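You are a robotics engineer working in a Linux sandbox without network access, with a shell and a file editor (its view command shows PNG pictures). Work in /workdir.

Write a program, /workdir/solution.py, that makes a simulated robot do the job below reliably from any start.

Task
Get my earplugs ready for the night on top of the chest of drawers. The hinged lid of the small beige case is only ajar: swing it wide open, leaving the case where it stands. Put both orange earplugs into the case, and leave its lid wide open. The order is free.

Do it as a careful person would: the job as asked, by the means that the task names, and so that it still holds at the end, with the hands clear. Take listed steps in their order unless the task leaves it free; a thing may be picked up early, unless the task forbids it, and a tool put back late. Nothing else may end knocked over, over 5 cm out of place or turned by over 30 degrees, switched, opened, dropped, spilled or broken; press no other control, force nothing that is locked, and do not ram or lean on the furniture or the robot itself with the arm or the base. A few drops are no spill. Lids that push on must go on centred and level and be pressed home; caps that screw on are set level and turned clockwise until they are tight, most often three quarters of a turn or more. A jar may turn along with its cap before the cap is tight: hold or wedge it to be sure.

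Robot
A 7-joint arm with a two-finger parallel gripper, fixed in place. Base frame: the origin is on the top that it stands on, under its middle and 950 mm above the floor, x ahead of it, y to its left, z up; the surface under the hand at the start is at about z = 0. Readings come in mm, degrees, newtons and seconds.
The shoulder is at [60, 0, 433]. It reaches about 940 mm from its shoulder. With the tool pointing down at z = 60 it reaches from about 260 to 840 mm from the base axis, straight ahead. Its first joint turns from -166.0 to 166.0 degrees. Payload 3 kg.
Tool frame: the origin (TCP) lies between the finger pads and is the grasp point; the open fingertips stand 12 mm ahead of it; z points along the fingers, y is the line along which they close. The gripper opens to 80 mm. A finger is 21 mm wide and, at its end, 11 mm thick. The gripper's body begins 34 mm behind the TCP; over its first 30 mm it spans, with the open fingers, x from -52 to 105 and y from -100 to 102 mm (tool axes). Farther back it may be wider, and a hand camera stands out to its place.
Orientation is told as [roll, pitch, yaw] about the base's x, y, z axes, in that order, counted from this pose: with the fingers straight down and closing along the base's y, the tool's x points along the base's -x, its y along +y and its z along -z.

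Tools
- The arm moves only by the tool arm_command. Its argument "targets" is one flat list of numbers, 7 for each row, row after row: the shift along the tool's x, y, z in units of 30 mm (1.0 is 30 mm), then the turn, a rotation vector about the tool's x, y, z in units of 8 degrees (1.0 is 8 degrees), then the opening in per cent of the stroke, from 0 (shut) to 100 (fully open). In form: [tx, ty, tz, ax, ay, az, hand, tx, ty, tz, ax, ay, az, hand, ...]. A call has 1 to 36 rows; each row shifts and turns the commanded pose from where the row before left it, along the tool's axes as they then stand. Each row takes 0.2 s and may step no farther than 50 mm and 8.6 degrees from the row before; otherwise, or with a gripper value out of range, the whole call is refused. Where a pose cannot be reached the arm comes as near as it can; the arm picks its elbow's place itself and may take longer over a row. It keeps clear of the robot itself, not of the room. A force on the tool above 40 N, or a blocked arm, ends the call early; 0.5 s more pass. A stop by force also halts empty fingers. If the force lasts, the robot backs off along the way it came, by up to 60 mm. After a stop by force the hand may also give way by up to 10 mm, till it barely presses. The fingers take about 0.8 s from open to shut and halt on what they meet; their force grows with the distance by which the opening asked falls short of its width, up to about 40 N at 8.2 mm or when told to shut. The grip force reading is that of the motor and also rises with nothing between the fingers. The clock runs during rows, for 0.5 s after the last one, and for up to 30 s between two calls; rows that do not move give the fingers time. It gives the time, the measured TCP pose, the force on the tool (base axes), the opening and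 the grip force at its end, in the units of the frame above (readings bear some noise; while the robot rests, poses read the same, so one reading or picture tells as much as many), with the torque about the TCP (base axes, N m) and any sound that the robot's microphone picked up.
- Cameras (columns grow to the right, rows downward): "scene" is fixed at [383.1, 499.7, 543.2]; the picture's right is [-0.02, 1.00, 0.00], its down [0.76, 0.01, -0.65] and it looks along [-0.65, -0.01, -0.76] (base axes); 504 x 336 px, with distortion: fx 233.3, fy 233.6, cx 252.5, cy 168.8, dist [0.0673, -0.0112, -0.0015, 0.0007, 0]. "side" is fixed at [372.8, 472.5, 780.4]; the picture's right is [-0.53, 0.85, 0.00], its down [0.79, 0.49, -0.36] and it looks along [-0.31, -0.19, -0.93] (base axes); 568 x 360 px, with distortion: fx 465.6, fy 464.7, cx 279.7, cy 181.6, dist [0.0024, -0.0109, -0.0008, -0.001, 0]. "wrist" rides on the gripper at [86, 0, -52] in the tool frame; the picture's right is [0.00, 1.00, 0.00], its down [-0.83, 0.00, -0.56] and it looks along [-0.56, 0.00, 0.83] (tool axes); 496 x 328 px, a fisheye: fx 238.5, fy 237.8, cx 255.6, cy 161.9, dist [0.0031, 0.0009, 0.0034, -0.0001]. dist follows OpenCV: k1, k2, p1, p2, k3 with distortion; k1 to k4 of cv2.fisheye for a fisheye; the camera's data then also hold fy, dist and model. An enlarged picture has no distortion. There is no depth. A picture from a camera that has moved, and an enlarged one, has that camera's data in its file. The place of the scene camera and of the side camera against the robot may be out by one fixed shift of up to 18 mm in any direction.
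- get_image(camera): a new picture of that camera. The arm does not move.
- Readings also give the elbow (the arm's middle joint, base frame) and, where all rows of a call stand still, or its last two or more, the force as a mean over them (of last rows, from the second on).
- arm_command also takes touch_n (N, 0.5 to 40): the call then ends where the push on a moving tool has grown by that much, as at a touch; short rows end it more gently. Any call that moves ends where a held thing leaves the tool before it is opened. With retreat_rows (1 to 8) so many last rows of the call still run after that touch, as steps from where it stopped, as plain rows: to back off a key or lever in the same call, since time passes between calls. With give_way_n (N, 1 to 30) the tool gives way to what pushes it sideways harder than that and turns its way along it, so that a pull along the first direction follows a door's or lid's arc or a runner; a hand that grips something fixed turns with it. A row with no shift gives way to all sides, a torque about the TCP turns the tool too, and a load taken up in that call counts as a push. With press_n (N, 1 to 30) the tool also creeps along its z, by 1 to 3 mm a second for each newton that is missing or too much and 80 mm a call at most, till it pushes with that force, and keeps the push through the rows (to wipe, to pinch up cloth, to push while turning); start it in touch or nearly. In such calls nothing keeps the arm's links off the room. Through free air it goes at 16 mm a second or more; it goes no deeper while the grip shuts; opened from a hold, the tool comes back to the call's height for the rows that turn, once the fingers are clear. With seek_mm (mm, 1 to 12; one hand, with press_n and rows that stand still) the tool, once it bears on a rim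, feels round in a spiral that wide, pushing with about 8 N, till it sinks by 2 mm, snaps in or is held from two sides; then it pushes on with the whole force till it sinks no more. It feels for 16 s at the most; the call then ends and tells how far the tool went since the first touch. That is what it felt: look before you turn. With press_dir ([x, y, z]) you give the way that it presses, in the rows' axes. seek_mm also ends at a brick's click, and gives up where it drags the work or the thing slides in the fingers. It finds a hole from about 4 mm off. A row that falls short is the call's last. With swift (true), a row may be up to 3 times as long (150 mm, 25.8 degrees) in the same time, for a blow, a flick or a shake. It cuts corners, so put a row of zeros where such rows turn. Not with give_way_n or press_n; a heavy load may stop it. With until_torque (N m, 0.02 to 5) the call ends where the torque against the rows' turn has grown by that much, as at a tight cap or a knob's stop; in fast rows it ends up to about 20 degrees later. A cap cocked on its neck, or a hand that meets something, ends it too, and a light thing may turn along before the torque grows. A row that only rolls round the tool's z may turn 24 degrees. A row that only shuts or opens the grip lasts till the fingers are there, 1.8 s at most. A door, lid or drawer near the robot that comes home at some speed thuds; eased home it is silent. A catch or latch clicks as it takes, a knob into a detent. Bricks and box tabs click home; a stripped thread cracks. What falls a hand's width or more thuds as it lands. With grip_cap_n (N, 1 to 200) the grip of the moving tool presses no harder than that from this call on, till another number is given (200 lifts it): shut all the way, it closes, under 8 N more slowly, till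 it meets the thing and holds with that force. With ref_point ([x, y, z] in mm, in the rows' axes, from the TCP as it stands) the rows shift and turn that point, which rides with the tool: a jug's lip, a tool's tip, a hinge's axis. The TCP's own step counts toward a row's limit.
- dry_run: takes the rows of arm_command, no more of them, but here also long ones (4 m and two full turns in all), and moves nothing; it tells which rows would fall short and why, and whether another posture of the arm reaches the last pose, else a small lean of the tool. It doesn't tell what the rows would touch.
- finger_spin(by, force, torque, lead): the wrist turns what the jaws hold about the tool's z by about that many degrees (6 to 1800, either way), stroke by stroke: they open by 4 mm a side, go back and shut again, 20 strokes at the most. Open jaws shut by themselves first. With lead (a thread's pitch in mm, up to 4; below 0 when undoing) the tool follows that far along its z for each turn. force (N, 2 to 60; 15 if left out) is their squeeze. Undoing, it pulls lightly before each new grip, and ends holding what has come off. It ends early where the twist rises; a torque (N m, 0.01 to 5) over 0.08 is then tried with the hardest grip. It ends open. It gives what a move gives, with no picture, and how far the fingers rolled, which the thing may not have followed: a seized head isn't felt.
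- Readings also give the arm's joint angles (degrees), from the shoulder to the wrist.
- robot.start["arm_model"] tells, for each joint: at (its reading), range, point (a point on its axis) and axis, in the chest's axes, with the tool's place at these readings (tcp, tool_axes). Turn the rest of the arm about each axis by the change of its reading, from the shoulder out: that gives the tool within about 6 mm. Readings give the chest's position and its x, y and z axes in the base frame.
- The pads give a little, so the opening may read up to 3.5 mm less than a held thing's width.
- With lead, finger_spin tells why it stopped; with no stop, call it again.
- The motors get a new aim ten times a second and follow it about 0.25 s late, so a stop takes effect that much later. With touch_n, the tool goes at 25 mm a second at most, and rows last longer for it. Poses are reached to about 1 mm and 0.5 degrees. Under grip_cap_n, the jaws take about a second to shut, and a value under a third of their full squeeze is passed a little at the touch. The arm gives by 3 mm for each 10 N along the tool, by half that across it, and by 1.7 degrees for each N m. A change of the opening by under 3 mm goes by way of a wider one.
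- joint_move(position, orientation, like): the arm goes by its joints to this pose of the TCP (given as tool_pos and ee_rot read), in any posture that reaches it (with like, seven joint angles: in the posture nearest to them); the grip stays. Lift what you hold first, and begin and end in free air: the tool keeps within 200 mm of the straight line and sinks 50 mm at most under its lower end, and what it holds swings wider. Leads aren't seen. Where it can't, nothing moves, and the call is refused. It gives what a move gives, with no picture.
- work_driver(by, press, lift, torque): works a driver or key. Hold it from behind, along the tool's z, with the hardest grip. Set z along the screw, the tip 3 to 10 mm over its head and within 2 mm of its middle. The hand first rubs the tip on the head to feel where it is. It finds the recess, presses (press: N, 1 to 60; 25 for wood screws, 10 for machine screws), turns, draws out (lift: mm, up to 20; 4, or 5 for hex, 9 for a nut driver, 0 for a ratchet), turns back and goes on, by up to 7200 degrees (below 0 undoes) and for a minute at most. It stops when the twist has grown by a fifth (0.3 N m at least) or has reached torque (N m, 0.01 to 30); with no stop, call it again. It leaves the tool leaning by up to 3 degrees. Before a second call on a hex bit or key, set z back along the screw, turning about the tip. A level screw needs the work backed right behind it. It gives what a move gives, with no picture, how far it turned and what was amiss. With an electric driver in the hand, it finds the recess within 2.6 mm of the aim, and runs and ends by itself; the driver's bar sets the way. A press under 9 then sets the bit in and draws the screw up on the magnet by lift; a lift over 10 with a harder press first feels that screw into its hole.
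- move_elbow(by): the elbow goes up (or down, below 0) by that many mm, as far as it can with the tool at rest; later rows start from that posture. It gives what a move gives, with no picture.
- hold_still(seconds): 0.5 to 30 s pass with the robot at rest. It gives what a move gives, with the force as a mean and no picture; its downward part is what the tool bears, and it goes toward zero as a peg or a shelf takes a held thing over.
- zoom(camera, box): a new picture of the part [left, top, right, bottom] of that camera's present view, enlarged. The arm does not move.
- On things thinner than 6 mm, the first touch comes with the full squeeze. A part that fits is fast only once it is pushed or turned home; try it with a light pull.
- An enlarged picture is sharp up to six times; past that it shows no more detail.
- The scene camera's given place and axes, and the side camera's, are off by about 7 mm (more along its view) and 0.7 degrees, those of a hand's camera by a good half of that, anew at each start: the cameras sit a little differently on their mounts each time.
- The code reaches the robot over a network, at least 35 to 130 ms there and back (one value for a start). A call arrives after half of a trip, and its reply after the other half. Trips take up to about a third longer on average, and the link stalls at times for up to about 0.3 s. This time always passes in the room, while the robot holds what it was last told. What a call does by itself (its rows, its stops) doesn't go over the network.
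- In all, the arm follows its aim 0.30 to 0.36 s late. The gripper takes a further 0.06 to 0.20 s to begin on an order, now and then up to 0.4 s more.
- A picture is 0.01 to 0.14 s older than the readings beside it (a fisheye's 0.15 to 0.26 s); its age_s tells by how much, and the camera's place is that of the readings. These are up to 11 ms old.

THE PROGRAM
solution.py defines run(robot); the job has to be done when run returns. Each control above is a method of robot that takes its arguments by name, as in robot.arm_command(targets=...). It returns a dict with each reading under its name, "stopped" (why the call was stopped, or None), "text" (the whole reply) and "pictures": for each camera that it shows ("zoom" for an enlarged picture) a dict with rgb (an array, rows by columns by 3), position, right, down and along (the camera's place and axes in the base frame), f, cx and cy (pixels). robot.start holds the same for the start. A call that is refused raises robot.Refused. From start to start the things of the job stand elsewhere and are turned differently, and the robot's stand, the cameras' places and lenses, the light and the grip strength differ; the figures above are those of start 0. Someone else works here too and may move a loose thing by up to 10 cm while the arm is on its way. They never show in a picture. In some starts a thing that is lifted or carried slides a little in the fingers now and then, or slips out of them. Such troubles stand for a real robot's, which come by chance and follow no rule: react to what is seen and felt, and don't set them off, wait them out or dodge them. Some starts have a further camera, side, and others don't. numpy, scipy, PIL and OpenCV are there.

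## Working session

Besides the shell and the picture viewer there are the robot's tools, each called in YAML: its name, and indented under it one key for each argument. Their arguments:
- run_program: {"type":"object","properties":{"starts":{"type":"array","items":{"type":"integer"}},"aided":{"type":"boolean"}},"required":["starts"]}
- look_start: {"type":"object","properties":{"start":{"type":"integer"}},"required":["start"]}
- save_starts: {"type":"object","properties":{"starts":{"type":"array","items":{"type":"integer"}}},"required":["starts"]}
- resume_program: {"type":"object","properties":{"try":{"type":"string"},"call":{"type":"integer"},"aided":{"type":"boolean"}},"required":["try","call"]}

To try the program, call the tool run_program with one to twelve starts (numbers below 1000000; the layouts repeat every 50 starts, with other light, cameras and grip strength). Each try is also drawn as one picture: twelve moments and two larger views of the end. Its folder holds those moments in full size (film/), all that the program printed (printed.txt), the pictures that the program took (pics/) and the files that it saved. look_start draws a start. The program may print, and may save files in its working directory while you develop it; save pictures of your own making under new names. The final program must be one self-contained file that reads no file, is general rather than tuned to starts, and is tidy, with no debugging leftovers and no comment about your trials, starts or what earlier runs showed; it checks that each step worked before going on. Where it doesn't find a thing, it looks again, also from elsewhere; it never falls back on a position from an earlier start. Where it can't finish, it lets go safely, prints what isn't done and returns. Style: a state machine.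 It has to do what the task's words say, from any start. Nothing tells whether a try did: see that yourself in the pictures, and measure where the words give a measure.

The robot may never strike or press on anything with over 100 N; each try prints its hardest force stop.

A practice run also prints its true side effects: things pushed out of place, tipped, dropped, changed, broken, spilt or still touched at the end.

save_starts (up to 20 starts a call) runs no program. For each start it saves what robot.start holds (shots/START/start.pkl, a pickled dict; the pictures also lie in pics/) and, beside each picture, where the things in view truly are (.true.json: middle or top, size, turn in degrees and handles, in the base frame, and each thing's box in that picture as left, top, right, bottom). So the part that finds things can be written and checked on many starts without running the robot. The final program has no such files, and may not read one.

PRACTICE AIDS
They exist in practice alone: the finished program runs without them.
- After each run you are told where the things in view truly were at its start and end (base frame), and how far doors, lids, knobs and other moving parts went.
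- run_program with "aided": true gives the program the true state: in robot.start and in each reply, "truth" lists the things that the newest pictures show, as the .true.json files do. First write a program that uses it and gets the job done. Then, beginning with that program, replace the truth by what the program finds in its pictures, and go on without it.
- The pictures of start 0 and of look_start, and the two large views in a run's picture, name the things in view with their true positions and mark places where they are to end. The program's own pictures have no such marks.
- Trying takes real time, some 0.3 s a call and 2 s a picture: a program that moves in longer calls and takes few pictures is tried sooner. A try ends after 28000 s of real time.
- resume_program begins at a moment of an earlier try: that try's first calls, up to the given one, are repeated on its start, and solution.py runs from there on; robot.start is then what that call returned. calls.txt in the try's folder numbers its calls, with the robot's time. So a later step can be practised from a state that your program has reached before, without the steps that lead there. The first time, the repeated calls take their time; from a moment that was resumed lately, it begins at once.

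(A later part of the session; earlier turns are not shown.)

run_program:
  starts: [0,3,5,19,23,42]
  aided: true

```text
start 0: the program ran to its end; ended at 250 s after 123 calls; force stops 0; side effects: none; picture: runs/020_start0/film.png
truly, at the start (base frame, mm): earplug case lid middle [185.0, 397.0, 28.0], turned to 29.6 degrees (shut 0.0, open 115.0); orange earplug middle [198.0, 481.0, 4.0], turned 135.0 degrees; beige earplug case middle [187.0, 393.0, 8.0], turned 19.0 degrees; orange earplug middle [311.0, 453.0, 4.0], turned 135.0 degrees; face cloth middle [2.0, 113.0, 3.0]
truly, at the end (base frame, mm): earplug case lid middle [177.0, 429.0, 33.0], turned to 114.7 degrees (shut 0.0, open 115.0); orange earplug middle [190.0, 390.0, 9.0], turned -97.0 degrees; beige earplug case middle [188.0, 397.0, 8.0], turned 19.0 degrees; orange earplug middle [198.0, 401.0, 9.0], turned 40.0 degrees; black usb charger middle [474.0, 389.0, 13.0], turned -135.0 degrees
truly, parts that move: earplug case lid turns from 0 (shut) to 115 (open) degrees: 29.6 at the start, 29.2 to 114.7 on the way, 114.7 at the end
Done: both earplugs lie in the case and its lid is wide open.
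F V S i L i L i L i c P h D i c P h D i W
areas [131, 257] stops 0 travelfail 0

start 3: the program ran to its end; ended at 331 s after 150 calls; force stops 0; side effects: none; picture: runs/020_start3/film.png
truly, at the start (base frame, mm): earplug case lid middle [282.0, 266.0, 28.0], turned to 29.6 degrees (shut 0.0, open 115.0); orange earplug middle [430.0, 150.0, 4.0], turned 90.0 degrees; beige earplug case middle [286.0, 265.0, 8.0], turned 78.0 degrees; orange earplug middle [490.0, 50.0, 4.0], turned 90.0 degrees; black usb charger middle [560.0, -110.0, 13.0], turned -180.0 degrees
truly, at the end (base frame, mm): earplug case lid middle [247.0, 271.0, 34.0], turned to 109.4 degrees (shut 0.0, open 115.0); orange earplug middle [267.0, 262.0, 9.0], turned -22.0 degrees; beige earplug case middle [276.0, 260.0, 8.0], turned 69.0 degrees; orange earplug middle [276.0, 252.0, 9.0], turned 134.0 degrees; black usb charger middle [560.0, -110.0, 13.0], turned -180.0 degrees
truly, parts that move: earplug case lid turns from 0 (shut) to 115 (open) degrees: 29.6 at the start, 29.6 to 109.4 on the way, 109.4 at the end; top chest drawer slides from 0 (shut) to 343 (open) mm: 0 at the start, 0 to 0 on the way, 0 at the end; second chest drawer slides from 0 (shut) to 343 (open) mm: 0 at the start, 0 to 0 on the way, 0 at the end
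Done: both earplugs lie in the case and its lid is wide open.
F V S i L i L i L i L i c P h D h D h D i L i c P h D i W
areas [156, 156, 322] stops 0 travelfail 3

start 5: the program ran to its end; ended at 492 s after 204 calls; force stops 0; side effects: none; picture: runs/020_start5/film.png
truly, at the start (base frame, mm): earplug case lid middle [257.0, -177.0, 178.0], turned to 29.6 degrees (shut 0.0, open 115.0); orange earplug middle [226.0, -368.0, 154.0], turned -135.0 degrees; beige earplug case middle [260.0, -175.0, 158.0], turned 132.0 degrees; orange earplug middle [255.0, -255.0, 154.0], turned -135.0 degrees; face cloth middle [594.0, -564.0, 153.0]; black usb charger middle [318.0, -92.0, 163.0], turned -45.0 degrees; top chest drawer middle [463.0, -386.0, 10.0], slid to 0.0 (shut 0.0, open 343.0)
truly, at the end (base frame, mm): earplug case lid middle [226.0, -201.0, 183.0], turned to 115.0 degrees (shut 0.0, open 115.0); orange earplug middle [258.0, -187.0, 159.0], turned 112.0 degrees; beige earplug case middle [251.0, -179.0, 158.0], turned 132.0 degrees; orange earplug middle [240.0, -180.0, 159.0], turned -14.0 degrees; black usb charger middle [316.0, -93.0, 163.0], turned -45.0 degrees
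truly, parts that move: earplug case lid turns from 0 (shut) to 115 (open) degrees: 29.6 at the start, 29.6 to 115 on the way, 115 at the end; top chest drawer slides from 0 (shut) to 343 (open) mm: 0 at the start, 0 to 0 on the way, 0 at the end; second chest drawer slides from 0 (shut) to 343 (open) mm: 0 at the start, 0 to 0 on the way, 0 at the end
Done: both earplugs lie in the case and its lid is wide open.
F V S i L i L i L i L i L i L i L i c P h D h D h D i c P h D D D D D D D i W
areas [107, 216] stops 0 travelfail 3

start 19: the program ran to its end; ended at 396 s after 203 calls; force stops 0; side effects: none; picture: runs/020_start19/film.png
truly, at the start (base frame, mm): earplug case lid middle [101.0, 511.0, 28.0], turned to 29.6 degrees (shut 0.0, open 115.0); orange earplug middle [163.0, 445.0, 4.0], turned 135.0 degrees; beige earplug case middle [97.0, 513.0, 8.0], turned -114.0 degrees; orange earplug middle [276.0, 417.0, 4.0], turned 135.0 degrees; black usb charger middle [438.0, 354.0, 13.0], turned -135.0 degrees
truly, at the end (base frame, mm): earplug case lid middle [131.0, 495.0, 33.0], turned to 115.0 degrees (shut 0.0, open 115.0); orange earplug middle [97.0, 516.0, 9.0], turned 135.0 degrees; beige earplug case middle [101.0, 509.0, 8.0], turned -114.0 degrees; orange earplug middle [107.0, 499.0, 9.0], turned 146.0 degrees; black usb charger middle [438.0, 354.0, 13.0], turned -135.0 degrees
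truly, parts that move: earplug case lid turns from 0 (shut) to 115 (open) degrees: 29.6 at the start, 29.3 to 115 on the way, 115 at the end
Done: both earplugs lie in the case and its lid is wide open.
F V S i L i L i L i L i L i L i c P h D i c P h D i W
areas [107, 219] stops 0 travelfail 0

start 23: the program ran to its end; ended at 355 s after 159 calls; force stops 0; side effects: none; picture: runs/020_start23/film.png
truly, at the start (base frame, mm): earplug case lid middle [481.0, -64.0, 28.0], turned to 29.6 degrees (shut 0.0, open 115.0); orange earplug middle [481.0, -198.0, 4.0], turned 45.0 degrees; beige earplug case middle [477.0, -64.0, 8.0], turned -91.0 degrees; orange earplug middle [453.0, -311.0, 4.0], turned 45.0 degrees; face cloth middle [113.0, -2.0, 3.0]; black usb charger middle [389.0, -474.0, 13.0], turned 135.0 degrees
truly, at the end (base frame, mm): earplug case lid middle [511.0, -63.0, 34.0], turned to 108.8 degrees (shut 0.0, open 115.0); orange earplug middle [490.0, -68.0, 9.0], turned -1.0 degrees; beige earplug case middle [480.0, -63.0, 8.0], turned -90.0 degrees; orange earplug middle [476.0, -65.0, 9.0], turned 17.0 degrees; black usb charger middle [389.0, -474.0, 13.0], turned 135.0 degrees
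truly, parts that move: earplug case lid turns from 0 (shut) to 115 (open) degrees: 29.6 at the start, 29.6 to 108.8 on the way, 108.8 at the end
Done: both earplugs lie in the case and its lid is wide open.
F V S i L i L i L i L i L i L i c P h D i c P h D i W
areas [167, 323] stops 0 travelfail 1

start 42: the program ran to its end; ended at 313 s after 138 calls; force stops 0; side effects: none; picture: runs/020_start42/film.png
truly, at the start (base frame, mm): earplug case lid middle [46.0, 349.0, 28.0], turned to 29.6 degrees (shut 0.0, open 115.0); orange earplug middle [233.0, 445.0, 4.0], turned 135.0 degrees; beige earplug case middle [50.0, 351.0, 8.0], turned 113.0 degrees; orange earplug middle [346.0, 417.0, 4.0], turned 135.0 degrees; black usb charger middle [509.0, 354.0, 13.0], turned -135.0 degrees
truly, at the end (base frame, mm): earplug case lid middle [16.0, 336.0, 33.0], turned to 111.8 degrees (shut 0.0, open 115.0); orange earplug middle [52.0, 349.0, 9.0], turned -153.0 degrees; beige earplug case middle [45.0, 349.0, 8.0], turned 114.0 degrees; orange earplug middle [38.0, 339.0, 9.0], turned 16.0 degrees; black usb charger middle [509.0, 354.0, 13.0], turned -135.0 degrees
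truly, parts that move: earplug case lid turns from 0 (shut) to 115 (open) degrees: 29.6 at the start, 29.6 to 111.8 on the way, 111.8 at the end; top chest drawer slides from 0 (shut) to 343 (open) mm: 0 at the start, 0 to 0 on the way, 0 at the end; second chest drawer slides from 0 (shut) to 343 (open) mm: 0 at the start, 0 to 0 on the way, 0 at the end
Done: both earplugs lie in the case and its lid is wide open.
F V S i L i L i L i L i c P h D i c P h D i W
areas [125, 303] stops 0 travelfail 3
```

```bash
cd /workdir; cat > lg.sh <<'E'
grep -v -e '    pic' -e 'plan_view cost' -e 'as was asked' -e fit_chest -e refine_chest "$1/log.txt" | sed -e 's/  */ /g' -e 's/ T \[(.*//' | cut -c1-${2:-170}
E
sh lg.sh runs/020_start3; echo; sh lg.sh runs/020_start5
```

```text
find_chest call 0 t 0.0
survey call 0 t 0.0
 calibrate [ 1.7 2.1 -0.4] [ 0. -0.1 -0.1] z -0.6 n 1603 (5.1s)
search call 13 t 20.8
 fit_case 3v [287.1 264.9 -0.6] yaw 77.6 lid 27.6 ERR [ 0.1 -1.1 -0.6] -0.4 -2.0 sup 0.54 (1.6s)
 plug_spots [[428.0, 150.0, 3.0], [488.0, 51.0, 3.0]] (0.6s)
inspect call 13 t 20.8
 fit_case 1v [287.1 264.6 -0.6] yaw 77.7 lid 29.1 ERR [-0.2 -1.1 -0.6] -0.3 -0.5 sup 0.54 (0.8s)
 in_tray area 0
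open_lid call 17 t 36.7
 plan_lid cost 37 op 80 lean 38 at [273.3 227.4 112.7] q [-45. 52. 56. 150. -35. 39. -51.] pinch 0.0 to 55 (10.8s)
 grip 80.0 -> 79.9 0.1 [299. 218.9 112.8] [1.0, 0.9, 0.7]
 fit_case 1v [286.6 265.3 -0.6] yaw 78.5 lid 28.9 ERR [ 0.4 -0.5 -0.6] 0.5 -0.7 sup 0.49 (0.7s)
 fit_case 2v [286.8 264.8 -0.6] yaw 77.9 lid 29.0 ERR [-0. -0.8 -0.6] -0.1 -0.6 sup 0.44 (1.4s)
inspect call 24 t 63.7
 fit_case 1v [284. 264.9 -0.6] yaw 75.4 lid 48.4 ERR [-0.1 -0.1 -0.6] 0.4 -1.4 sup 0.50 (0.8s)
 in_tray area 0
open_lid call 30 t 73.0
 plan_lid cost 28 op 80 lean 38 at [265.5 234.7 113.7] q [-34. 37. 53. 157. 3. 24. -85.] pinch 0.0 to 74 (5.2s)
 grip 80.0 -> 79.9 0.1 [288.4 223.2 119.2] [-0.5, 0.3, 0.3]
 fit_case 1v [282.7 265.2 -0.6] yaw 77.8 lid 47.6 ERR [-0.2 1.3 -0.6] 2.8 -2.2 sup 0.38 (0.7s)
 fit_case 2v [284. 264.9 -0.6] yaw 75.7 lid 48.7 ERR [-0.1 -0. -0.6] 0.7 -1.1 sup 0.34 (1.5s)
inspect call 41 t 102.9
 fit_case 1v [283.6 265.2 -0.6] yaw 74.8 lid 71.9 ERR [ 0.6 -1.5 -0.6] -0.2 -0.1 sup 0.42 (0.8s)
 in_tray area 0
open_lid call 48 t 114.2
 plan_lid cost 16 op 80 lean 30 at [326.6 248.7 92.8] q [ -5. 43. 18. 131. -133. -23. 58.] pinch 0.0 to 98 (6.0s)
 grip 80.0 -> 79.9 0.1 [345. 233.7 105.5] [-1.0, 0.6, 0.0]
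 fit_case 1v [283.4 265. -0.6] yaw 75.1 lid 71.3 ERR [ 0.4 -1.3 -0.6] 0.1 -0.7 sup 0.30 (0.7s)
 fit_case 2v [283.6 265.2 -0.6] yaw 74.8 lid 71.9 ERR [ 0.6 -1.5 -0.6] -0.2 -0.1 sup 0.37 (1.6s)
inspect call 55 t 136.8
 fit_case 1v [282. 265. -0.6] yaw 74.5 lid 89.2 ERR [ 0.3 -0.9 -0.6] 0.5 -0.5 sup 0.30 (0.7s)
 in_tray area 0
open_lid call 58 t 140.3
 plan_lid cost 24 op 80 lean 30 at [311.4 253.9 99.4] q [ -21. 43. 31. 141. -124. -11. 38.] pinch 0.0 to 115 (4.6s)
 grip 80.0 -> 79.9 0.1 [324.8 239.4 117.8] [-0.4, -0.6, 0.9]
 fit_case 1v [281.7 264.9 -0.6] yaw 74.2 lid 88.6 ERR [ 0.1 -0.7 -0.6] 0.2 -1.1 sup 0.45 (0.7s)
 fit_case 2v [281.9 264.8 -0.6] yaw 74.3 lid 88.8 ERR [ 0.1 -0.9 -0.6] 0.3 -0.9 sup 0.36 (1.2s)
inspect call 65 t 161.7
 fit_case 1v [279.3 262.3 -0.6] yaw 73.6 lid 105.4 ERR [-0.3 -1.4 -0.6] 0.6 -1.4 sup 0.37 (0.8s)
 in_tray area 0
choose_plug call 70 t 168.0
 plugs_around [[431.1 149.6 3.4] yaw 0 len 23.3]
pick call 74 t 174.2
 plan_pick cost 5 op 26 lean 0 at [431.1 149.6 11.4] q [ 18. 31. -0. 149. -18. -0. 36.] (0.3s)
 grip 26 -> 26.2 0.1 [431.3 149.6 69.1] [0.1, 0.6, -0.2]
 plugs_around [[432. 150.5 3.4] yaw -0 len 25.1]
 grip 0 -> 7.4 24.6 [432.4 150.7 12.6] [-0.5, 0.7, 0.3]
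check_hold call 84 t 195.9
 plug_in_hand [[-1. 0. 8.5] yaw 0 len 24.0] w 7.4 T [[2.5, -0.4, 8.1]] (0.0s)
drop call 86 t 197.0
 plan_drop cost 37 op 16 lean 36 at [287.1 255.4 39.2] q [-31. 48. 44. 161. -23. -5. -45.] spot [ 0. -6. 33.4] axis [-0.9 0.1 -0.4] (1.6s)
 REFUSED 89 joint_move it found no way there; nothing moved
 TRAVEL FAILED [-34. 27. 41. 164. -20. 11. -10.]
check_hold call 89 t 202.1
 plug_in_hand [[-0.6 0. 8.5] yaw 0 len 24.0] w 7.4 T [[2.7, -0.2, 8.7]] (0.0s)
drop call 91 t 203.3
 plan_drop cost 57 op 16 lean 24 at [285.2 252.7 36.7] q [ -4. 43. 29. 134. -157. -12. 102.] spot [-4.5 -6. 29.7] axis [-1. 0. -0.3] (1.6s)
 TRAVEL FAILED [-34. 27. 41. 164. -19. 11. -10.]
check_hold call 91 t 203.3
 plug_in_hand [[-0.6 0. 8.5] yaw 0 len 24.0] w 7.4 T [[2.7, -0.2, 8.7]] (0.0s)
drop call 93 t 206.3
 plan_drop cost 60 op 16 lean 36 at [285.9 251.4 39.2] q [-31. 48. 54. 161. 21. -5. -79.] spot [-4.5 -6. 33.2] axis [-0.9 0.1 -0.4] (1.7s)
 plug_in_hand [[-0.2 0. 8.5] yaw 0 len 24.0] w 7.4 T [[2.1, 0.1, 8.1]] (0.0s)
 fit_case 1v [279.3 262.5 -0.6] yaw 73.1 lid 106.3 ERR [-0.1 -1.4 -0.6] 0.1 -0.5 sup 0.34 (0.6s)
 grip 16.4 -> 16.5 0.0 [285. 252. 38.3] [0.1, 0.6, 1.0]
inspect call 101 t 224.7
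 TRAVEL FAILED [-31. 47. 52. 162. 14. -5. -74.]
 fit_case 1v [278.6 261.8 -0.6] yaw 72.8 lid 101.6 ERR [-1. -0.9 -0.6] -0.2 -5.2 sup 0.50 (1.0s)
 in_tray area 156
open_lid call 106 t 232.6
 plan_lid cost 44 op 20 lean 45 at [275.1 239.8 94.2] q [ 22. 21. 10. 161. 121. 43. 41.] pinch 0.0 to 115 (10.5s)
 grip 20 -> 20.3 0.0 [269.9 223. 106.6] [0.2, -0.5, -0.1]
 fit_case 1v [280.2 261.6 -0.6] yaw 72.9 lid 107.6 ERR [-0.7 -2.5 -0.6] -0.1 0.8 sup 0.78 (0.6s)
 fit_case 2v [280.2 261.6 -0.6] yaw 72.8 lid 106.0 ERR [-0.7 -2.6 -0.6] -0.2 -0.8 sup 0.51 (1.3s)
inspect call 117 t 268.4
 fit_case 1v [276.5 259.7 -0.6] yaw 68.2 lid 104.3 ERR [-0.1 -0.6 -0.6] -0.8 -5.0 sup 0.46 (0.8s)
 in_tray area 156
choose_plug call 122 t 276.5
 plugs_around [[491.3 49.8 3.4] yaw 0 len 23.6]
pick call 126 t 283.1
 plan_pick cost 1 op 26 lean 0 at [491.3 49.8 11.4] q [ 7. 33. 0. 144. -0. 4. -174.] (0.4s)
 grip 26 -> 26.0 0.1 [491.4 49.7 68.7] [-0.3, -0.4, -0.1]
 plugs_around [[491. 49.5 3.4] yaw -0 len 24.7]
 grip 0 -> 7.2 26.4 [490.7 50. 12.9] [0.1, 0.4, -0.5]
check_hold call 135 t 300.7
 plug_in_hand [[-0.6 0. 8.5] yaw 0 len 24.0] w 7.2 T [[-1.3, 0.4, 8.7]] (0.0s)
drop call 137 t 301.8
 plan_drop cost 61 op 16 lean 36 at [282.1 248.2 39.2] q [ 147. -50. -129. 164. 9. -11. -68.] spot [-4.5 -6. 33.2] axis [-0.9 0.1 -0.4] (1.6s)
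 plug_in_hand [[-3.4 0. 8.5] yaw 0 len 24.0] w 7.2 T [[-1.2, -0.3, 9.0]] (0.0s)
 fit_case 1v [277.3 260.1 -0.6] yaw 68.8 lid 108.7 ERR [ 0.6 -1.1 -0.6] -0.2 -0.6 sup 0.44 (0.7s)
 grip 16.2 -> 15.9 0.0 [281.7 246.3 39.1] [0.9, 0.1, 0.1]
inspect call 145 t 321.4
 fit_case 1v [276.4 259.5 -0.6] yaw 68.6 lid 104.8 ERR [-0.3 -0.5 -0.6] -0.4 -4.6 sup 0.59 (0.9s)
 in_tray area 322
withdraw call 148 t 324.6

find_chest call 0 t 0.0
survey call 0 t 0.0
 calibrate [ 2.5 2.3 -3.4] [-0.1 -0. 0.5] z 149.4 n 1554 (5.5s)
search call 13 t 24.9
 fit_case 3v [ 260.6 -175.7 149.4] yaw 131.5 lid 28.4 ERR [-0.9 0. -0.6] -0.5 -1.2 sup 0.77 (1.6s)
 plug_spots [[228.0, -369.0, 153.0], [256.0, -256.0, 153.0]] (0.7s)
inspect call 13 t 24.9
 fit_case 1v [ 258.3 -175.4 149.4] yaw 131.9 lid 28.8 ERR [ 0.8 1.5 -0.6] -0.1 -0.8 sup 0.64 (0.9s)
 in_tray area 0
open_lid call 16 t 40.1
 plan_lid cost 17 op 20 lean 45 at [ 301.3 -169.9 232.4] q [ -9. 2. -5. 153. -34. 64. -20.] pinch 0.0 to 55 (20.7s)
 grip 20 -> 20.4 0.0 [ 322.7 -154.6 229.6] [-0.3, 0.2, -0.5]
 fit_case 1v [ 258.7 -173.9 149.4] yaw 132.1 lid 21.6 ERR [ 1.7 0.3 -0.6] 0.1 -8.0 sup 0.59 (0.7s)
 fit_case 2v [ 258.2 -175. 149.4] yaw 131.9 lid 26.9 ERR [ 1.2 1.3 -0.6] -0.1 -2.7 sup 0.28 (1.4s)
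inspect call 23 t 78.5
 fit_case 1v [ 258. -175.2 149.4] yaw 131.4 lid 29.1 ERR [ 1.1 1.6 -0.6] -0.6 -0.5 sup 0.63 (0.8s)
 in_tray area 0
open_lid call 27 t 85.1
 plan_lid cost 15 op 20 lean 45 at [ 300.9 -170.2 232.6] q [ -9. 2. -5. 153. -34. 65. -20.] pinch 0.0 to 55 (21.4s)
 grip 20 -> 20.4 0.0 [ 322.4 -154.9 229.6] [-0.1, 0.1, 0.7]
 fit_case 1v [ 258.5 -173.8 149.4] yaw 132.5 lid 21.8 ERR [ 1.9 0.3 -0.6] 0.5 -7.8 sup 0.60 (0.7s)
 fit_case 2v [ 257.8 -174.9 149.4] yaw 132.0 lid 26.6 ERR [ 1.5 1.6 -0.6] 0.0 -3.0 sup 0.29 (1.3s)
inspect call 34 t 123.5
 fit_case 1v [ 257. -175.8 149.4] yaw 132.1 lid 28.9 ERR [ 1.4 2.8 -0.6] 0.1 -0.7 sup 0.72 (1.0s)
 in_tray area 0
open_lid call 41 t 134.2
 plan_lid cost 18 op 20 lean 38 at [ 299. -170.7 235.2] q [-12. -3. -5. 157. -34. 58. -23.] pinch 0.0 to 55 (20.5s)
 grip 20 -> 20.4 0.0 [ 320.3 -155.3 231.9] [-0.2, -0.5, 1.0]
 fit_case 1v [ 259. -173.8 149.4] yaw 132.0 lid 25.3 ERR [ 1.6 -0.1 -0.6] 0.0 -4.3 sup 0.62 (0.6s)
 fit_case 2v [ 257. -175.6 149.4] yaw 131.5 lid 22.8 ERR [ 1.5 2.6 -0.6] -0.5 -6.8 sup 0.27 (1.2s)
inspect call 50 t 176.4
 fit_case 1v [ 256.6 -176.6 149.4] yaw 131.0 lid 48.5 ERR [-0.2 0.7 -0.6] 0.0 -0.8 sup 0.71 (0.7s)
 in_tray area 0
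open_lid call 56 t 184.0
 plan_lid cost 62 op 68 lean 56 at [ 267.6 -167. 238.6] q [-75. 11. 64. 156. -50. 76. -10.] pinch 53.6 to 70 (5.6s)
 grip 67.6 -> 67.3 0.0 [ 285.9 -150.4 219.4] [-0.1, -1.4, -0.4]
 fit_case 1v [ 255.6 -176.2 149.4] yaw 131.1 lid 48.2 ERR [ 0.8 1.2 -0.6] 0.1 -1.1 sup 0.59 (0.6s)
 fit_case 2v [ 256.3 -176.4 149.4] yaw 131.1 lid 48.6 ERR [ 0.1 0.8 -0.6] 0.1 -0.7 sup 0.48 (1.3s)
 grip 0 -> 53.8 2.7 [ 258.6 -175.4 195.1] [-0.4, 0.2, -0.1]
 grip 67.6 -> 67.6 0.0 [ 247.7 -184.3 201.8] [0.8, -0.6, 0.3]
inspect call 68 t 215.7
 TRAVEL FAILED [-52. -19. 31. 171. -30. 45. -39.]
 fit_case 1v [ 253.4 -179.8 149.4] yaw 131.4 lid 68.1 ERR [-0.2 1. -0.6] -0.6 -0.9 sup 0.70 (0.7s)
 in_tray area 0
open_lid call 74 t 225.1
 plan_lid cost 47 op 68 lean 63 at [ 265.1 -169.4 231.9] q [ -6. 8. -3. 155. -45. 74. -13.] pinch 53.6 to 83 (5.1s)
 grip 67.6 -> 67.6 0.0 [ 277.2 -158. 219.8] [0.6, -0.9, 0.5]
 fit_case 1v [ 252.6 -179. 149.4] yaw 131.1 lid 69.0 ERR [ 1. 1.1 -0.6] -0.9 0.0 sup 0.61 (0.6s)
 fit_case 2v [ 252.4 -180.3 149.4] yaw 131.2 lid 66.4 ERR [ 0.1 2.1 -0.6] -0.8 -2.6 sup 0.32 (1.4s)
 grip 0 -> 53.9 3.9 [ 246.4 -185. 198.4] [0.2, -0.1, -0.4]
 grip 67.6 -> 67.6 0.0 [ 239.3 -191.3 201.3] [0.1, -0.2, 0.0]
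inspect call 85 t 254.1
 fit_case 1v [ 253.4 -179.1 149.4] yaw 130.6 lid 85.4 ERR [ 0.3 0.5 -0.6] -0.4 -1.0 sup 0.87 (0.8s)
 in_tray area 0
open_lid call 90 t 260.6
 plan_lid cost 38 op 68 lean 63 at [ 258.4 -174.8 230. ] q [ -8. 8. -2. 156. -46. 74. -13.] pinch 53.6 to 100 (4.6s)
 grip 67.6 -> 67.6 0.0 [ 270.5 -164.7 220.8] [0.3, -0.2, 0.2]
 fit_case 1v [ 252. -178.5 149.4] yaw 130.9 lid 85.9 ERR [ 1.7 1.1 -0.6] -0.1 -0.5 sup 0.97 (0.7s)
 fit_case 2v [ 252.9 -179.4 149.4] yaw 130.9 lid 85.3 ERR [ 0.4 1.1 -0.6] -0.1 -1.1 sup 0.47 (1.3s)
 grip 0 -> 53.6 5.1 [ 240.5 -191. 200.4] [1.4, -0.4, -0.1]
 grip 67.6 -> 67.8 0.1 [ 231.5 -196.6 200.8] [-0.5, 0.2, -0.2]
inspect call 101 t 289.8
 fit_case 1v [ 251.5 -179.2 149.4] yaw 131.2 lid 101.5 ERR [ 0.2 0.5 -0.6] 0.2 -0.4 sup 1.14 (0.9s)
 in_tray area 0
open_lid call 107 t 297.8
 plan_lid cost 22 op 68 lean 63 at [ 251.4 -179.3 225.4] q [ -9. 7. -2. 157. -48. 73. -13.] pinch 53.6 to 114 (2.0s)
 grip 67.6 -> 67.8 0.2 [ 261.3 -170.9 219.5] [-0.1, 0.7, -1.4]
 fit_case 1v [ 250.3 -178.7 149.4] yaw 131.0 lid 100.6 ERR [ 1.3 1.1 -0.6] 0.0 -1.3 sup 0.97 (0.9s)
 fit_case 2v [ 250.9 -179. 149.4] yaw 131.3 lid 100.7 ERR [ 0.7 0.9 -0.6] 0.3 -1.2 sup 0.66 (1.6s)
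 grip 0 -> 54.1 4.6 [ 230.9 -197.6 198.1] [-0.5, -0.9, -0.1]
 grip 67.6 -> 67.6 0.0 [ 224.6 -201.9 197.1] [1.0, -0.9, -0.5]
inspect call 118 t 324.8
 fit_case 1v [ 250.6 -179.5 149.4] yaw 131.9 lid 113.1 ERR [-0.1 0.6 -0.6] -0.1 -1.9 sup 1.04 (0.8s)
 in_tray area 0
choose_plug call 123 t 331.3
 plugs_around [[ 224.7 -367.7 153.4] yaw -46 len 23.5]
pick call 128 t 341.2
 plan_pick cost 3 op 26 lean 0 at [ 224.7 -367.7 161.4] q [ -66. 1. -0. 156. 0. 23. -200.] (0.3s)
 grip 26 -> 25.9 0.1 [ 224.9 -367.6 219.8] [0.2, -0.3, -0.2]
 plugs_around [[ 224.5 -367.6 153.4] yaw -46 len 24.3]
 grip 0 -> 8.0 7.7 [ 224.1 -368.2 162.1] [0.1, -0.4, 0.0]
check_hold call 137 t 362.2
 plug_in_hand [[-0.6 0. 8.5] yaw 0 len 24.0] w 8.0 T [[1.1, -0.1, 8.4]] (0.0s)
drop call 139 t 363.3
 plan_drop cost 24 op 17 lean 12 at [ 256.1 -184.6 183.5] q [ -26. -1. -1. 155. 152. -24. -193.] spot [-9. -0. 25.7] axis [0.5 0.9 0.1] (3.8s)
 REFUSED 142 joint_move it found no way there; nothing moved
 TRAVEL FAILED [ -44. -12. -4. 156. 51. 14. -193.]
check_hold call 142 t 370.9
 plug_in_hand [[-0.6 0. 8.5] yaw 0 len 24.0] w 8.0 T [[1.0, -0.7, 8.0]] (0.0s)
drop call 144 t 372.1
 plan_drop cost 23 op 17 lean 12 at [ 257.3 -184.4 183.5] q [-25. -1. -1. 155. 152. -24. -13.] spot [-9. -0. 25.7] axis [-0.5 -0.9 -0.1] (3.5s)
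 REFUSED 147 joint_move it found no way there; nothing moved
 TRAVEL FAILED [ -42. -18. 5. 154. 74. 5. -119.]
check_hold call 147 t 380.0
 plug_in_hand [[0.2 0. 8.5] yaw 0 len 24.0] w 8.0 T [[1.3, -0.5, 8.3]] (0.0s)
drop call 149 t 381.2
 plan_drop cost 23 op 17 lean 24 at [ 260.3 -186.4 184.4] q [-36. -14. -1. 165. -17. 51. -35.] spot [-9. -0. 27.3] axis [0.4 0.8 0.4] (3.4s)
 plug_in_hand [[0.2 0. 8.5] yaw 0 len 24.0] w 8.0 T [[1.4, 0.0, 7.7]] (0.0s)
 fit_case 1v [ 248.8 -179.3 149.4] yaw 132.0 lid 98.5 ERR [ 1.3 1.8 -0.6] 0.0 -16.5 sup 0.75 (0.8s)
 grip 17.0 -> 16.7 0.0 [ 258.8 -185.7 183.9] [-0.4, -0.1, 0.4]
inspect call 157 t 400.5
 fit_case 1v [ 250.5 -179.7 149.4] yaw 131.8 lid 112.0 ERR [-0.2 0.9 -0.6] -0.2 -3.0 sup 0.97 (0.9s)
 in_tray area 107
choose_plug call 160 t 404.7
 plugs_around [[ 252.9 -254.5 153.4] yaw -46 len 23.3]
pick call 164 t 411.2
 plan_pick cost 20 op 26 lean 14 at [ 254.2 -255.9 163.6] q [-52. -6. 0. 161. -3. 39. -5.] (0.3s)
 grip 26 -> 25.4 0.1 [ 254.3 -255.7 221.7] [-0.4, 0.1, 1.6]
 plugs_around [[ 254.4 -254.2 153.4] yaw -45 len 23.8]
 grip 0 -> 7.6 8.5 [ 255.4 -256. 164.2] [0.5, 0.0, 0.0]
check_hold call 174 t 432.1
 plug_in_hand [[2.6 0. 8.5] yaw 0 len 24.0] w 7.6 T [[-1.0, -0.1, 10.3]] (0.0s)
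drop call 176 t 433.2
 plan_drop cost 18 op 17 lean 24 at [ 255.4 -175.3 184.4] q [-35. -16. 0. 167. -16. 51. -5.] spot [ 4.5 -3. 28.2] axis [0.8 0.4 0.4] (2.6s)
 plug_in_hand [[12. 0. 8.5] yaw 0 len 24.0] w 7.6 T [[-0.5, 0.2, 10.1]] (0.0s)
 fit_case 1v [ 250.1 -178.2 149.4] yaw 131.8 lid 114.0 ERR [ 1.2 0.1 -0.6] -0.2 -1.0 sup 0.60 (0.7s)
drop call 179 t 438.4
 plan_drop cost 15 op 17 lean 24 at [ 261.3 -179. 186.8] q [-43. -13. 0. 163. 3. 54. -42.] spot [ 4.5 -0. 33. ] axis [0.6 0.7 0.3] (2.3s)
 plug_in_hand [[3. 0. 8.5] yaw 0 len 24.0] w 7.6 T [[-0.7, -0.3, 10.4]] (0.0s)
 fit_case 1v [ 249.2 -178.4 149.4] yaw 132.2 lid 99.4 ERR [ 1.6 1. -0.6] 0.2 -15.6 sup 0.68 (0.7s)
drop call 182 t 444.4
 plan_drop cost 18 op 17 lean 24 at [ 255.8 -175.5 184.4] q [-35. -16. 0. 167. -16. 51. -5.] spot [ 4.5 -3. 28.3] axis [0.8 0.4 0.4] (2.6s)
 plug_in_hand [[12. 0. 8.5] yaw 0 len 24.0] w 7.6 T [[-0.6, -0.3, 10.1]] (0.0s)
 fit_case 1v [ 250.3 -178.3 149.4] yaw 131.6 lid 113.5 ERR [ 0.9 0. -0.6] -0.4 -1.5 sup 0.65 (0.7s)
drop call 185 t 450.7
 plan_drop cost 15 op 17 lean 24 at [ 261.3 -179. 186.8] q [-43. -13. 0. 163. 3. 54. -42.] spot [ 4.5 -0. 33. ] axis [0.6 0.7 0.3] (2.3s)
 plug_in_hand [[3. 0. 8.5] yaw 0 len 24.0] w 7.6 T [[-0.4, 0.0, 9.6]] (0.0s)
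 fit_case 1v [ 250.6 -177.5 149.4] yaw 131.9 lid 115.2 ERR [ 1.4 -0.7 -0.6] -0.1 0.2 sup 0.64 (0.7s)
drop call 188 t 456.8
 plan_drop cost 18 op 17 lean 24 at [ 255.8 -175.5 184.4] q [-35. -16. 0. 167. -16. 51. -5.] spot [ 4.5 -3. 28.3] axis [0.8 0.4 0.4] (2.9s)
 plug_in_hand [[12. 0. 8.5] yaw 0 len 24.0] w 7.6 T [[-0.6, -0.7, 10.2]] (0.0s)
 fit_case 1v [ 250.5 -178.6 149.4] yaw 131.3 lid 113.5 ERR [ 0.6 0.1 -0.6] -0.7 -1.5 sup 0.58 (0.7s)
drop call 191 t 463.5
 plan_drop cost 15 op 17 lean 24 at [ 261.3 -179. 186.8] q [-43. -13. 0. 163. 3. 54. -42.] spot [ 4.5 -0. 33. ] axis [0.6 0.7 0.3] (2.4s)
 plug_in_hand [[3. 0. 8.5] yaw 0 len 24.0] w 7.6 T [[-0.4, -0.3, 10.2]] (0.0s)
 fit_case 1v [ 249. -178.7 149.4] yaw 131.7 lid 98.8 ERR [ 1.5 1.3 -0.6] -0.3 -16.2 sup 0.65 (0.7s)
drop call 194 t 469.6
 plan_drop cost 18 op 17 lean 24 at [ 255.8 -175.5 184.4] q [-35. -16. 0. 167. -16. 51. -5.] spot [ 4.5 -3. 28.3] axis [0.8 0.4 0.4] (2.8s)
 plug_in_hand [[3. 0. 8.5] yaw 0 len 24.0] w 7.6 T [[-0.5, -0.5, 10.2]] (0.0s)
 fit_case 1v [ 250.6 -178.3 149.4] yaw 131.5 lid 114.3 ERR [ 0.8 -0.2 -0.6] -0.5 -0.7 sup 0.65 (0.7s)
 grip 16.6 -> 16.5 0.0 [ 255.9 -175.1 184.6] [-0.3, -0.9, 1.1]
inspect call 200 t 485.2
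 fit_case 1v [ 250.4 -179.3 149.4] yaw 132.0 lid 112.8 ERR [ 0.2 0.6 -0.6] -0.0 -2.2 sup 0.89 (1.0s)
 in_tray area 216
withdraw call 203 t 488.5
```

```bash
cd /workdir; grep -n 'as was asked' runs/020_start*/log.txt | sed -e 's/arm_command stopped//' -e 's/: the force on.*tool got//' ; grep -h -B1 -A1 -e REFUSED -e TRAVEL runs/020_start{23,42}/log.txt | cut -c1-170; for s in 19 23 42; do echo == $s; grep -e plan_lid -e '^inspect' -A0 runs/020_start$s/log.txt | grep plan_lid | sed 's/  */ /g'; grep -B1 in_tray runs/020_start$s/log.txt | grep fit_case | sed 's/  */ /g'; done; grep pic runs/020_start5/log.txt | grep -v pick | tr -d '\n' | sed 's/  *pic//g'; echo; grep pic runs/020_start3/log.txt | grep -v pick | tr -d '\n' | sed 's/  *pic//g'
```

```text
runs/020_start0/log.txt:70:    STOP 73  in row 10 [311.9, 452.4, 12.0] [0.6, 0.8, 1.2]
runs/020_start0/log.txt:95:    STOP 105  in row 9 [201.1, 482.5, 14.0] [-1.4, 0.7, 0.0]
runs/020_start19/log.txt:28:    STOP 25  in row 13 [91.6, 516.5, 38.4] [0.9, 1.5, 0.1]
runs/020_start19/log.txt:109:    STOP 145  in row 8 [162.1, 445.7, 12.0] [-0.6, -0.3, 0.9]
runs/020_start19/log.txt:134:    STOP 180  in row 8 [274.4, 416.7, 12.1] [-0.3, 0.3, 0.3]
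runs/020_start23/log.txt:70:    STOP 81  in row 18 [485.2, -111.0, 36.6] [-0.3, 0.4, 1.2]
runs/020_start23/log.txt:96:    STOP 112  in row 8 [480.0, -198.3, 12.1] [0.6, -0.9, 0.5]
runs/020_start23/log.txt:121:    STOP 140  in row 7 [452.1, -311.8, 11.9] [0.0, 0.5, 0.5]
runs/020_start3/log.txt:75:    STOP 81  in row 10 [431.8, 150.0, 12.1] [-0.5, -0.2, 0.5]
runs/020_start3/log.txt:126:    STOP 132  in row 7 [491.5, 49.1, 12.2] [-0.7, 0.3, -0.3]
runs/020_start42/log.txt:77:    STOP 89  in row 9 [233.2, 445.1, 12.0] [-0.6, -0.7, 0.1]
runs/020_start42/log.txt:106:    STOP 119  in row 9 [345.7, 417.1, 12.0] [-0.1, -0.6, 0.1]
runs/020_start5/log.txt:28:    STOP 22  in row 17 [300.9, -168.2, 175.9] [-0.6, 0.2, 0.9]
runs/020_start5/log.txt:40:    STOP 33  in row 17 [300.7, -167.4, 176.3] [-0.6, -0.4, 0.1]
runs/020_start5/log.txt:120:    STOP 134  in row 9 [224.9, -367.6, 162.1] [-0.3, -0.3, 1.2]
runs/020_start5/log.txt:159:    STOP 171  in row 7 [255.7, -254.7, 164.3] [-0.6, 0.3, 1.1]
    plan_lid cost 13 op 80 lean 30 at [431.  -69.9  92.7] q [ -81.   41.   39.  160.  -27.  -11. -102.] pinch 0.0 to 96 (11.1s)
    REFUSED 57 joint_move it found no way there; nothing moved
    TRAVEL FAILED [-102.    9.   78.  167.   -3.    4.  -47.]
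inspect call 57 t 148.9
--
    plan_view cost 26 op 80 lean 1 at [ 67.  344.3 120.2] q [ 69.  19.   8. 160. -42.   2. -49.] (0.2s)
    TRAVEL FAILED [  54.   22.   21.  150. -142.    8.  -35.]
    plan_view cost 27 op 80 lean 11 at [ 59.7 345.7 136.1] q [  77.   28.   -2.  135. -145.  -21.   53.] (0.3s)
--
    plan_view cost 26 op 16 lean 9 at [ 44.4 319.2 133.8] q [  80.   18.   -1.  152. -123.   -2.  -66.] (0.2s)
    TRAVEL FAILED [ 34.  34.  40. 153. -13.  17. -74.]
    plan_view cost 27 op 16 lean 19 at [ 43.8 299.1 127.2] q [  51.   18.   31.  157. -152.   13.  -38.] (0.2s)
    TRAVEL FAILED [ 34.  34.  40. 153. -13.  17. -74.]
    plan_view cost 30 op 16 lean 29 at [ 61.  317.4 117.2] q [ 93.  16.  -3. 158. 144.  24.   9.] (0.2s)
== 19
 plan_lid cost 63 op 68 lean 21 at [123.6 500.7 80.2] q [ 40. 46. 33. 132. -19. 7. -70.] pinch 53.6 to 45 (0.4s)
 plan_lid cost 65 op 68 lean 21 at [123.4 500.4 80.6] q [ 40. 46. 34. 132. -19. 8. -72.] pinch 53.6 to 46 (0.4s)
 plan_lid cost 42 op 68 lean 14 at [134.6 494. 87.5] q [ 51. 39. 26. 133. -15. 9. -69.] pinch 53.6 to 69 (0.7s)
 plan_lid cost 36 op 68 lean 14 at [138.4 493.9 90.1] q [ 47. 40. 28. 133. -19. 11. -69.] pinch 53.6 to 76 (0.5s)
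 plan_lid cost 25 op 68 lean 14 at [150.3 488.3 88.3] q [ 44. 40. 30. 133. -23. 11. -66.] pinch 53.6 to 91 (1.1s)
 plan_lid cost 7 op 68 lean 14 at [154.5 485.6 87.6] q [ 46. 38. 27. 135. -14. 10. -74.] pinch 53.6 to 114 (0.5s)
 fit_case 1v [ 96.6 513.6 -0.3] yaw -115.5 lid 28.3 ERR [-0.4 -0.6 -0.3] -1.5 -1.3 sup 0.73 (0.8s)
 fit_case 1v [ 95.8 512.6 -0.3] yaw -114.0 lid 29.3 ERR [ 0.8 -0.9 -0.3] 0.0 -0.3 sup 0.64 (0.9s)
 fit_case 1v [ 97.1 511.3 -0.3] yaw -114.8 lid 46.5 ERR [-0.4 -0. -0.3] -0.8 -0.0 sup 0.62 (0.9s)
 fit_case 1v [ 98.8 510.7 -0.3] yaw -112.9 lid 57.6 ERR [-0.5 -0.4 -0.3] 1.1 -0.6 sup 0.59 (0.8s)
 fit_case 1v [100.2 510.1 -0.3] yaw -113.5 lid 68.3 ERR [-0.2 0.2 -0.3] 0.5 -7.9 sup 0.54 (1.0s)
 fit_case 1v [ 98.2 510.9 -0.3] yaw -114.2 lid 99.2 ERR [-0.5 -1.1 -0.3] -0.2 0.8 sup 0.67 (0.9s)
 fit_case 1v [100.1 509.8 -0.3] yaw -114.0 lid 116.4 ERR [-0.4 -1.1 -0.3] 0.0 1.4 sup 0.81 (0.8s)
 fit_case 1v [ 99.7 510.2 -0.3] yaw -114.0 lid 116.1 ERR [-0.5 -1.7 -0.3] -0.0 1.1 sup 0.82 (0.8s)
 fit_case 1v [100.2 509.7 -0.3] yaw -113.5 lid 115.3 ERR [-0.3 -1. -0.3] 0.5 0.3 sup 0.88 (0.8s)
== 23
 plan_lid cost 20 op 20 lean 45 at [440.9 -89.2 82.9] q [-15. 28. -5. 154. 149. 48. 2.] pinch 0.0 to 55 (8.1s)
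 plan_lid cost 13 op 80 lean 38 at [ 466.7 -108. 86.9] q [-19. 27. -3. 146. 119. 35. 27.] pinch 0.0 to 75 (14.7s)
 plan_lid cost 13 op 80 lean 30 at [431. -69.9 92.7] q [ -81. 41. 39. 160. -27. -11. -102.] pinch 0.0 to 96 (11.1s)
 plan_lid cost 13 op 80 lean 30 at [ 486.9 -110.1 88.2] q [-81. 44. 46. 148. -7. 5. -51.] pinch 0.0 to 96 (10.8s)
 plan_lid cost 32 op 80 lean 30 at [ 497.8 -117.9 86.1] q [-81. 46. 47. 138. -16. 24. -30.] pinch 0.0 to 115 (6.2s)
 plan_lid cost 31 op 80 lean 30 at [ 507.1 -105.8 87.6] q [-80. 48. 48. 138. -19. 24. -41.] pinch 0.0 to 115 (6.0s)
 fit_case 1v [476.5 -64.8 -0.4] yaw -90.3 lid 29.3 ERR [ 0.8 -0.5 -0.4] 0.7 -0.3 sup 0.59 (0.7s)
 fit_case 1v [477.4 -64.8 -0.4] yaw -89.9 lid 49.0 ERR [ 1.8 -0.6 -0.4] 0.1 0.8 sup 0.53 (0.8s)
 fit_case 1v [478.3 -64.7 -0.4] yaw -89.2 lid 70.0 ERR [ 1.7 -0.7 -0.4] 0.8 0.5 sup 0.60 (0.7s)
 fit_case 1v [478.4 -64.4 -0.4] yaw -90.0 lid 70.4 ERR [ 1.4 -0.6 -0.4] 0.0 0.9 sup 0.63 (1.0s)
 fit_case 1v [479.2 -64.6 -0.4] yaw -89.0 lid 91.8 ERR [ 1.6 -0.8 -0.4] 1.0 0.7 sup 0.47 (0.7s)
 fit_case 1v [479. -64.5 -0.4] yaw -89.3 lid 91.8 ERR [ 1.5 -1. -0.4] 0.7 0.7 sup 0.57 (0.8s)
 fit_case 1v [480.5 -64.8 -0.4] yaw -88.8 lid 107.8 ERR [ 1.8 0.5 -0.4] 1.2 -1.0 sup 0.62 (0.8s)
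 fit_case 1v [479.4 -64.2 -0.4] yaw -89.5 lid 109.7 ERR [ 1.2 -0.6 -0.4] 0.5 0.9 sup 0.74 (0.9s)
 fit_case 1v [480.5 -64.7 -0.4] yaw -88.8 lid 108.7 ERR [ 1.7 0.5 -0.4] 1.2 -0.1 sup 0.72 (0.8s)
== 42
 plan_lid cost 20 op 80 lean 38 at [ 46.8 348.1 116.4] q [ 16. 43. 50. 146. -12. 35. -36.] pinch 0.0 to 56 (8.4s)
 plan_lid cost 12 op 80 lean 38 at [105.6 329.9 87.4] q [ 29. 37. 35. 140. -3. 43. 18.] pinch 0.0 to 75 (14.6s)
 plan_lid cost 12 op 20 lean 30 at [ 62.9 363.5 98.5] q [ 18. 37. 48. 152. -4. 17. -41.] pinch 0.0 to 94 (13.5s)
 plan_lid cost 11 op 80 lean 15 at [ 73.9 325.5 116. ] q [ 56. 20. 16. 149. -146. 4. -32.] pinch 0.0 to 115 (8.6s)
 fit_case 1v [ 50.1 349.5 0.1] yaw 113.6 lid 29.7 ERR [-1.4 0.5 0.1] 0.6 0.1 sup 0.72 (0.8s)
 fit_case 1v [ 48.2 348.9 0.1] yaw 114.7 lid 49.3 ERR [-1.1 0.3 0.1] 0.7 -0.7 sup 0.73 (0.8s)
 fit_case 1v [ 46.5 348.1 0.1] yaw 113.6 lid 67.8 ERR [-1. -0.1 0.1] -0.4 0.3 sup 0.99 (0.8s)
 fit_case 1v [ 45.2 349. 0.1] yaw 114.3 lid 88.7 ERR [0.3 0.7 0.1] 0.3 -0.2 sup 0.94 (1.0s)
 fit_case 1v [ 45.2 346.9 0.1] yaw 113.3 lid 112.1 ERR [-2. 0.7 0.1] -0.7 0.4 sup 0.86 (0.7s)
 fit_case 1v [ 44.3 347.7 0.1] yaw 114.3 lid 111.4 ERR [-0.9 1.1 0.1] 0.3 -0.3 sup 1.02 (0.8s)
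 fit_case 1v [ 45.4 347.7 0.1] yaw 113.7 lid 113.5 ERR [-1.3 0.1 0.1] -0.3 1.7 sup 0.97 (0.8s)
 3 6 10 13 16 21 27 32 41 47 56 63 74 80 90 96 107 113 123 128 132 139 144 149 154 160 164 169 176 179 182 185 188 191 194 197 203
 3 6 10 13 17 21 30 38 48 52 58 62 70 74 79 86 91 93 98 106 114 122 126 130 137 142 148
```

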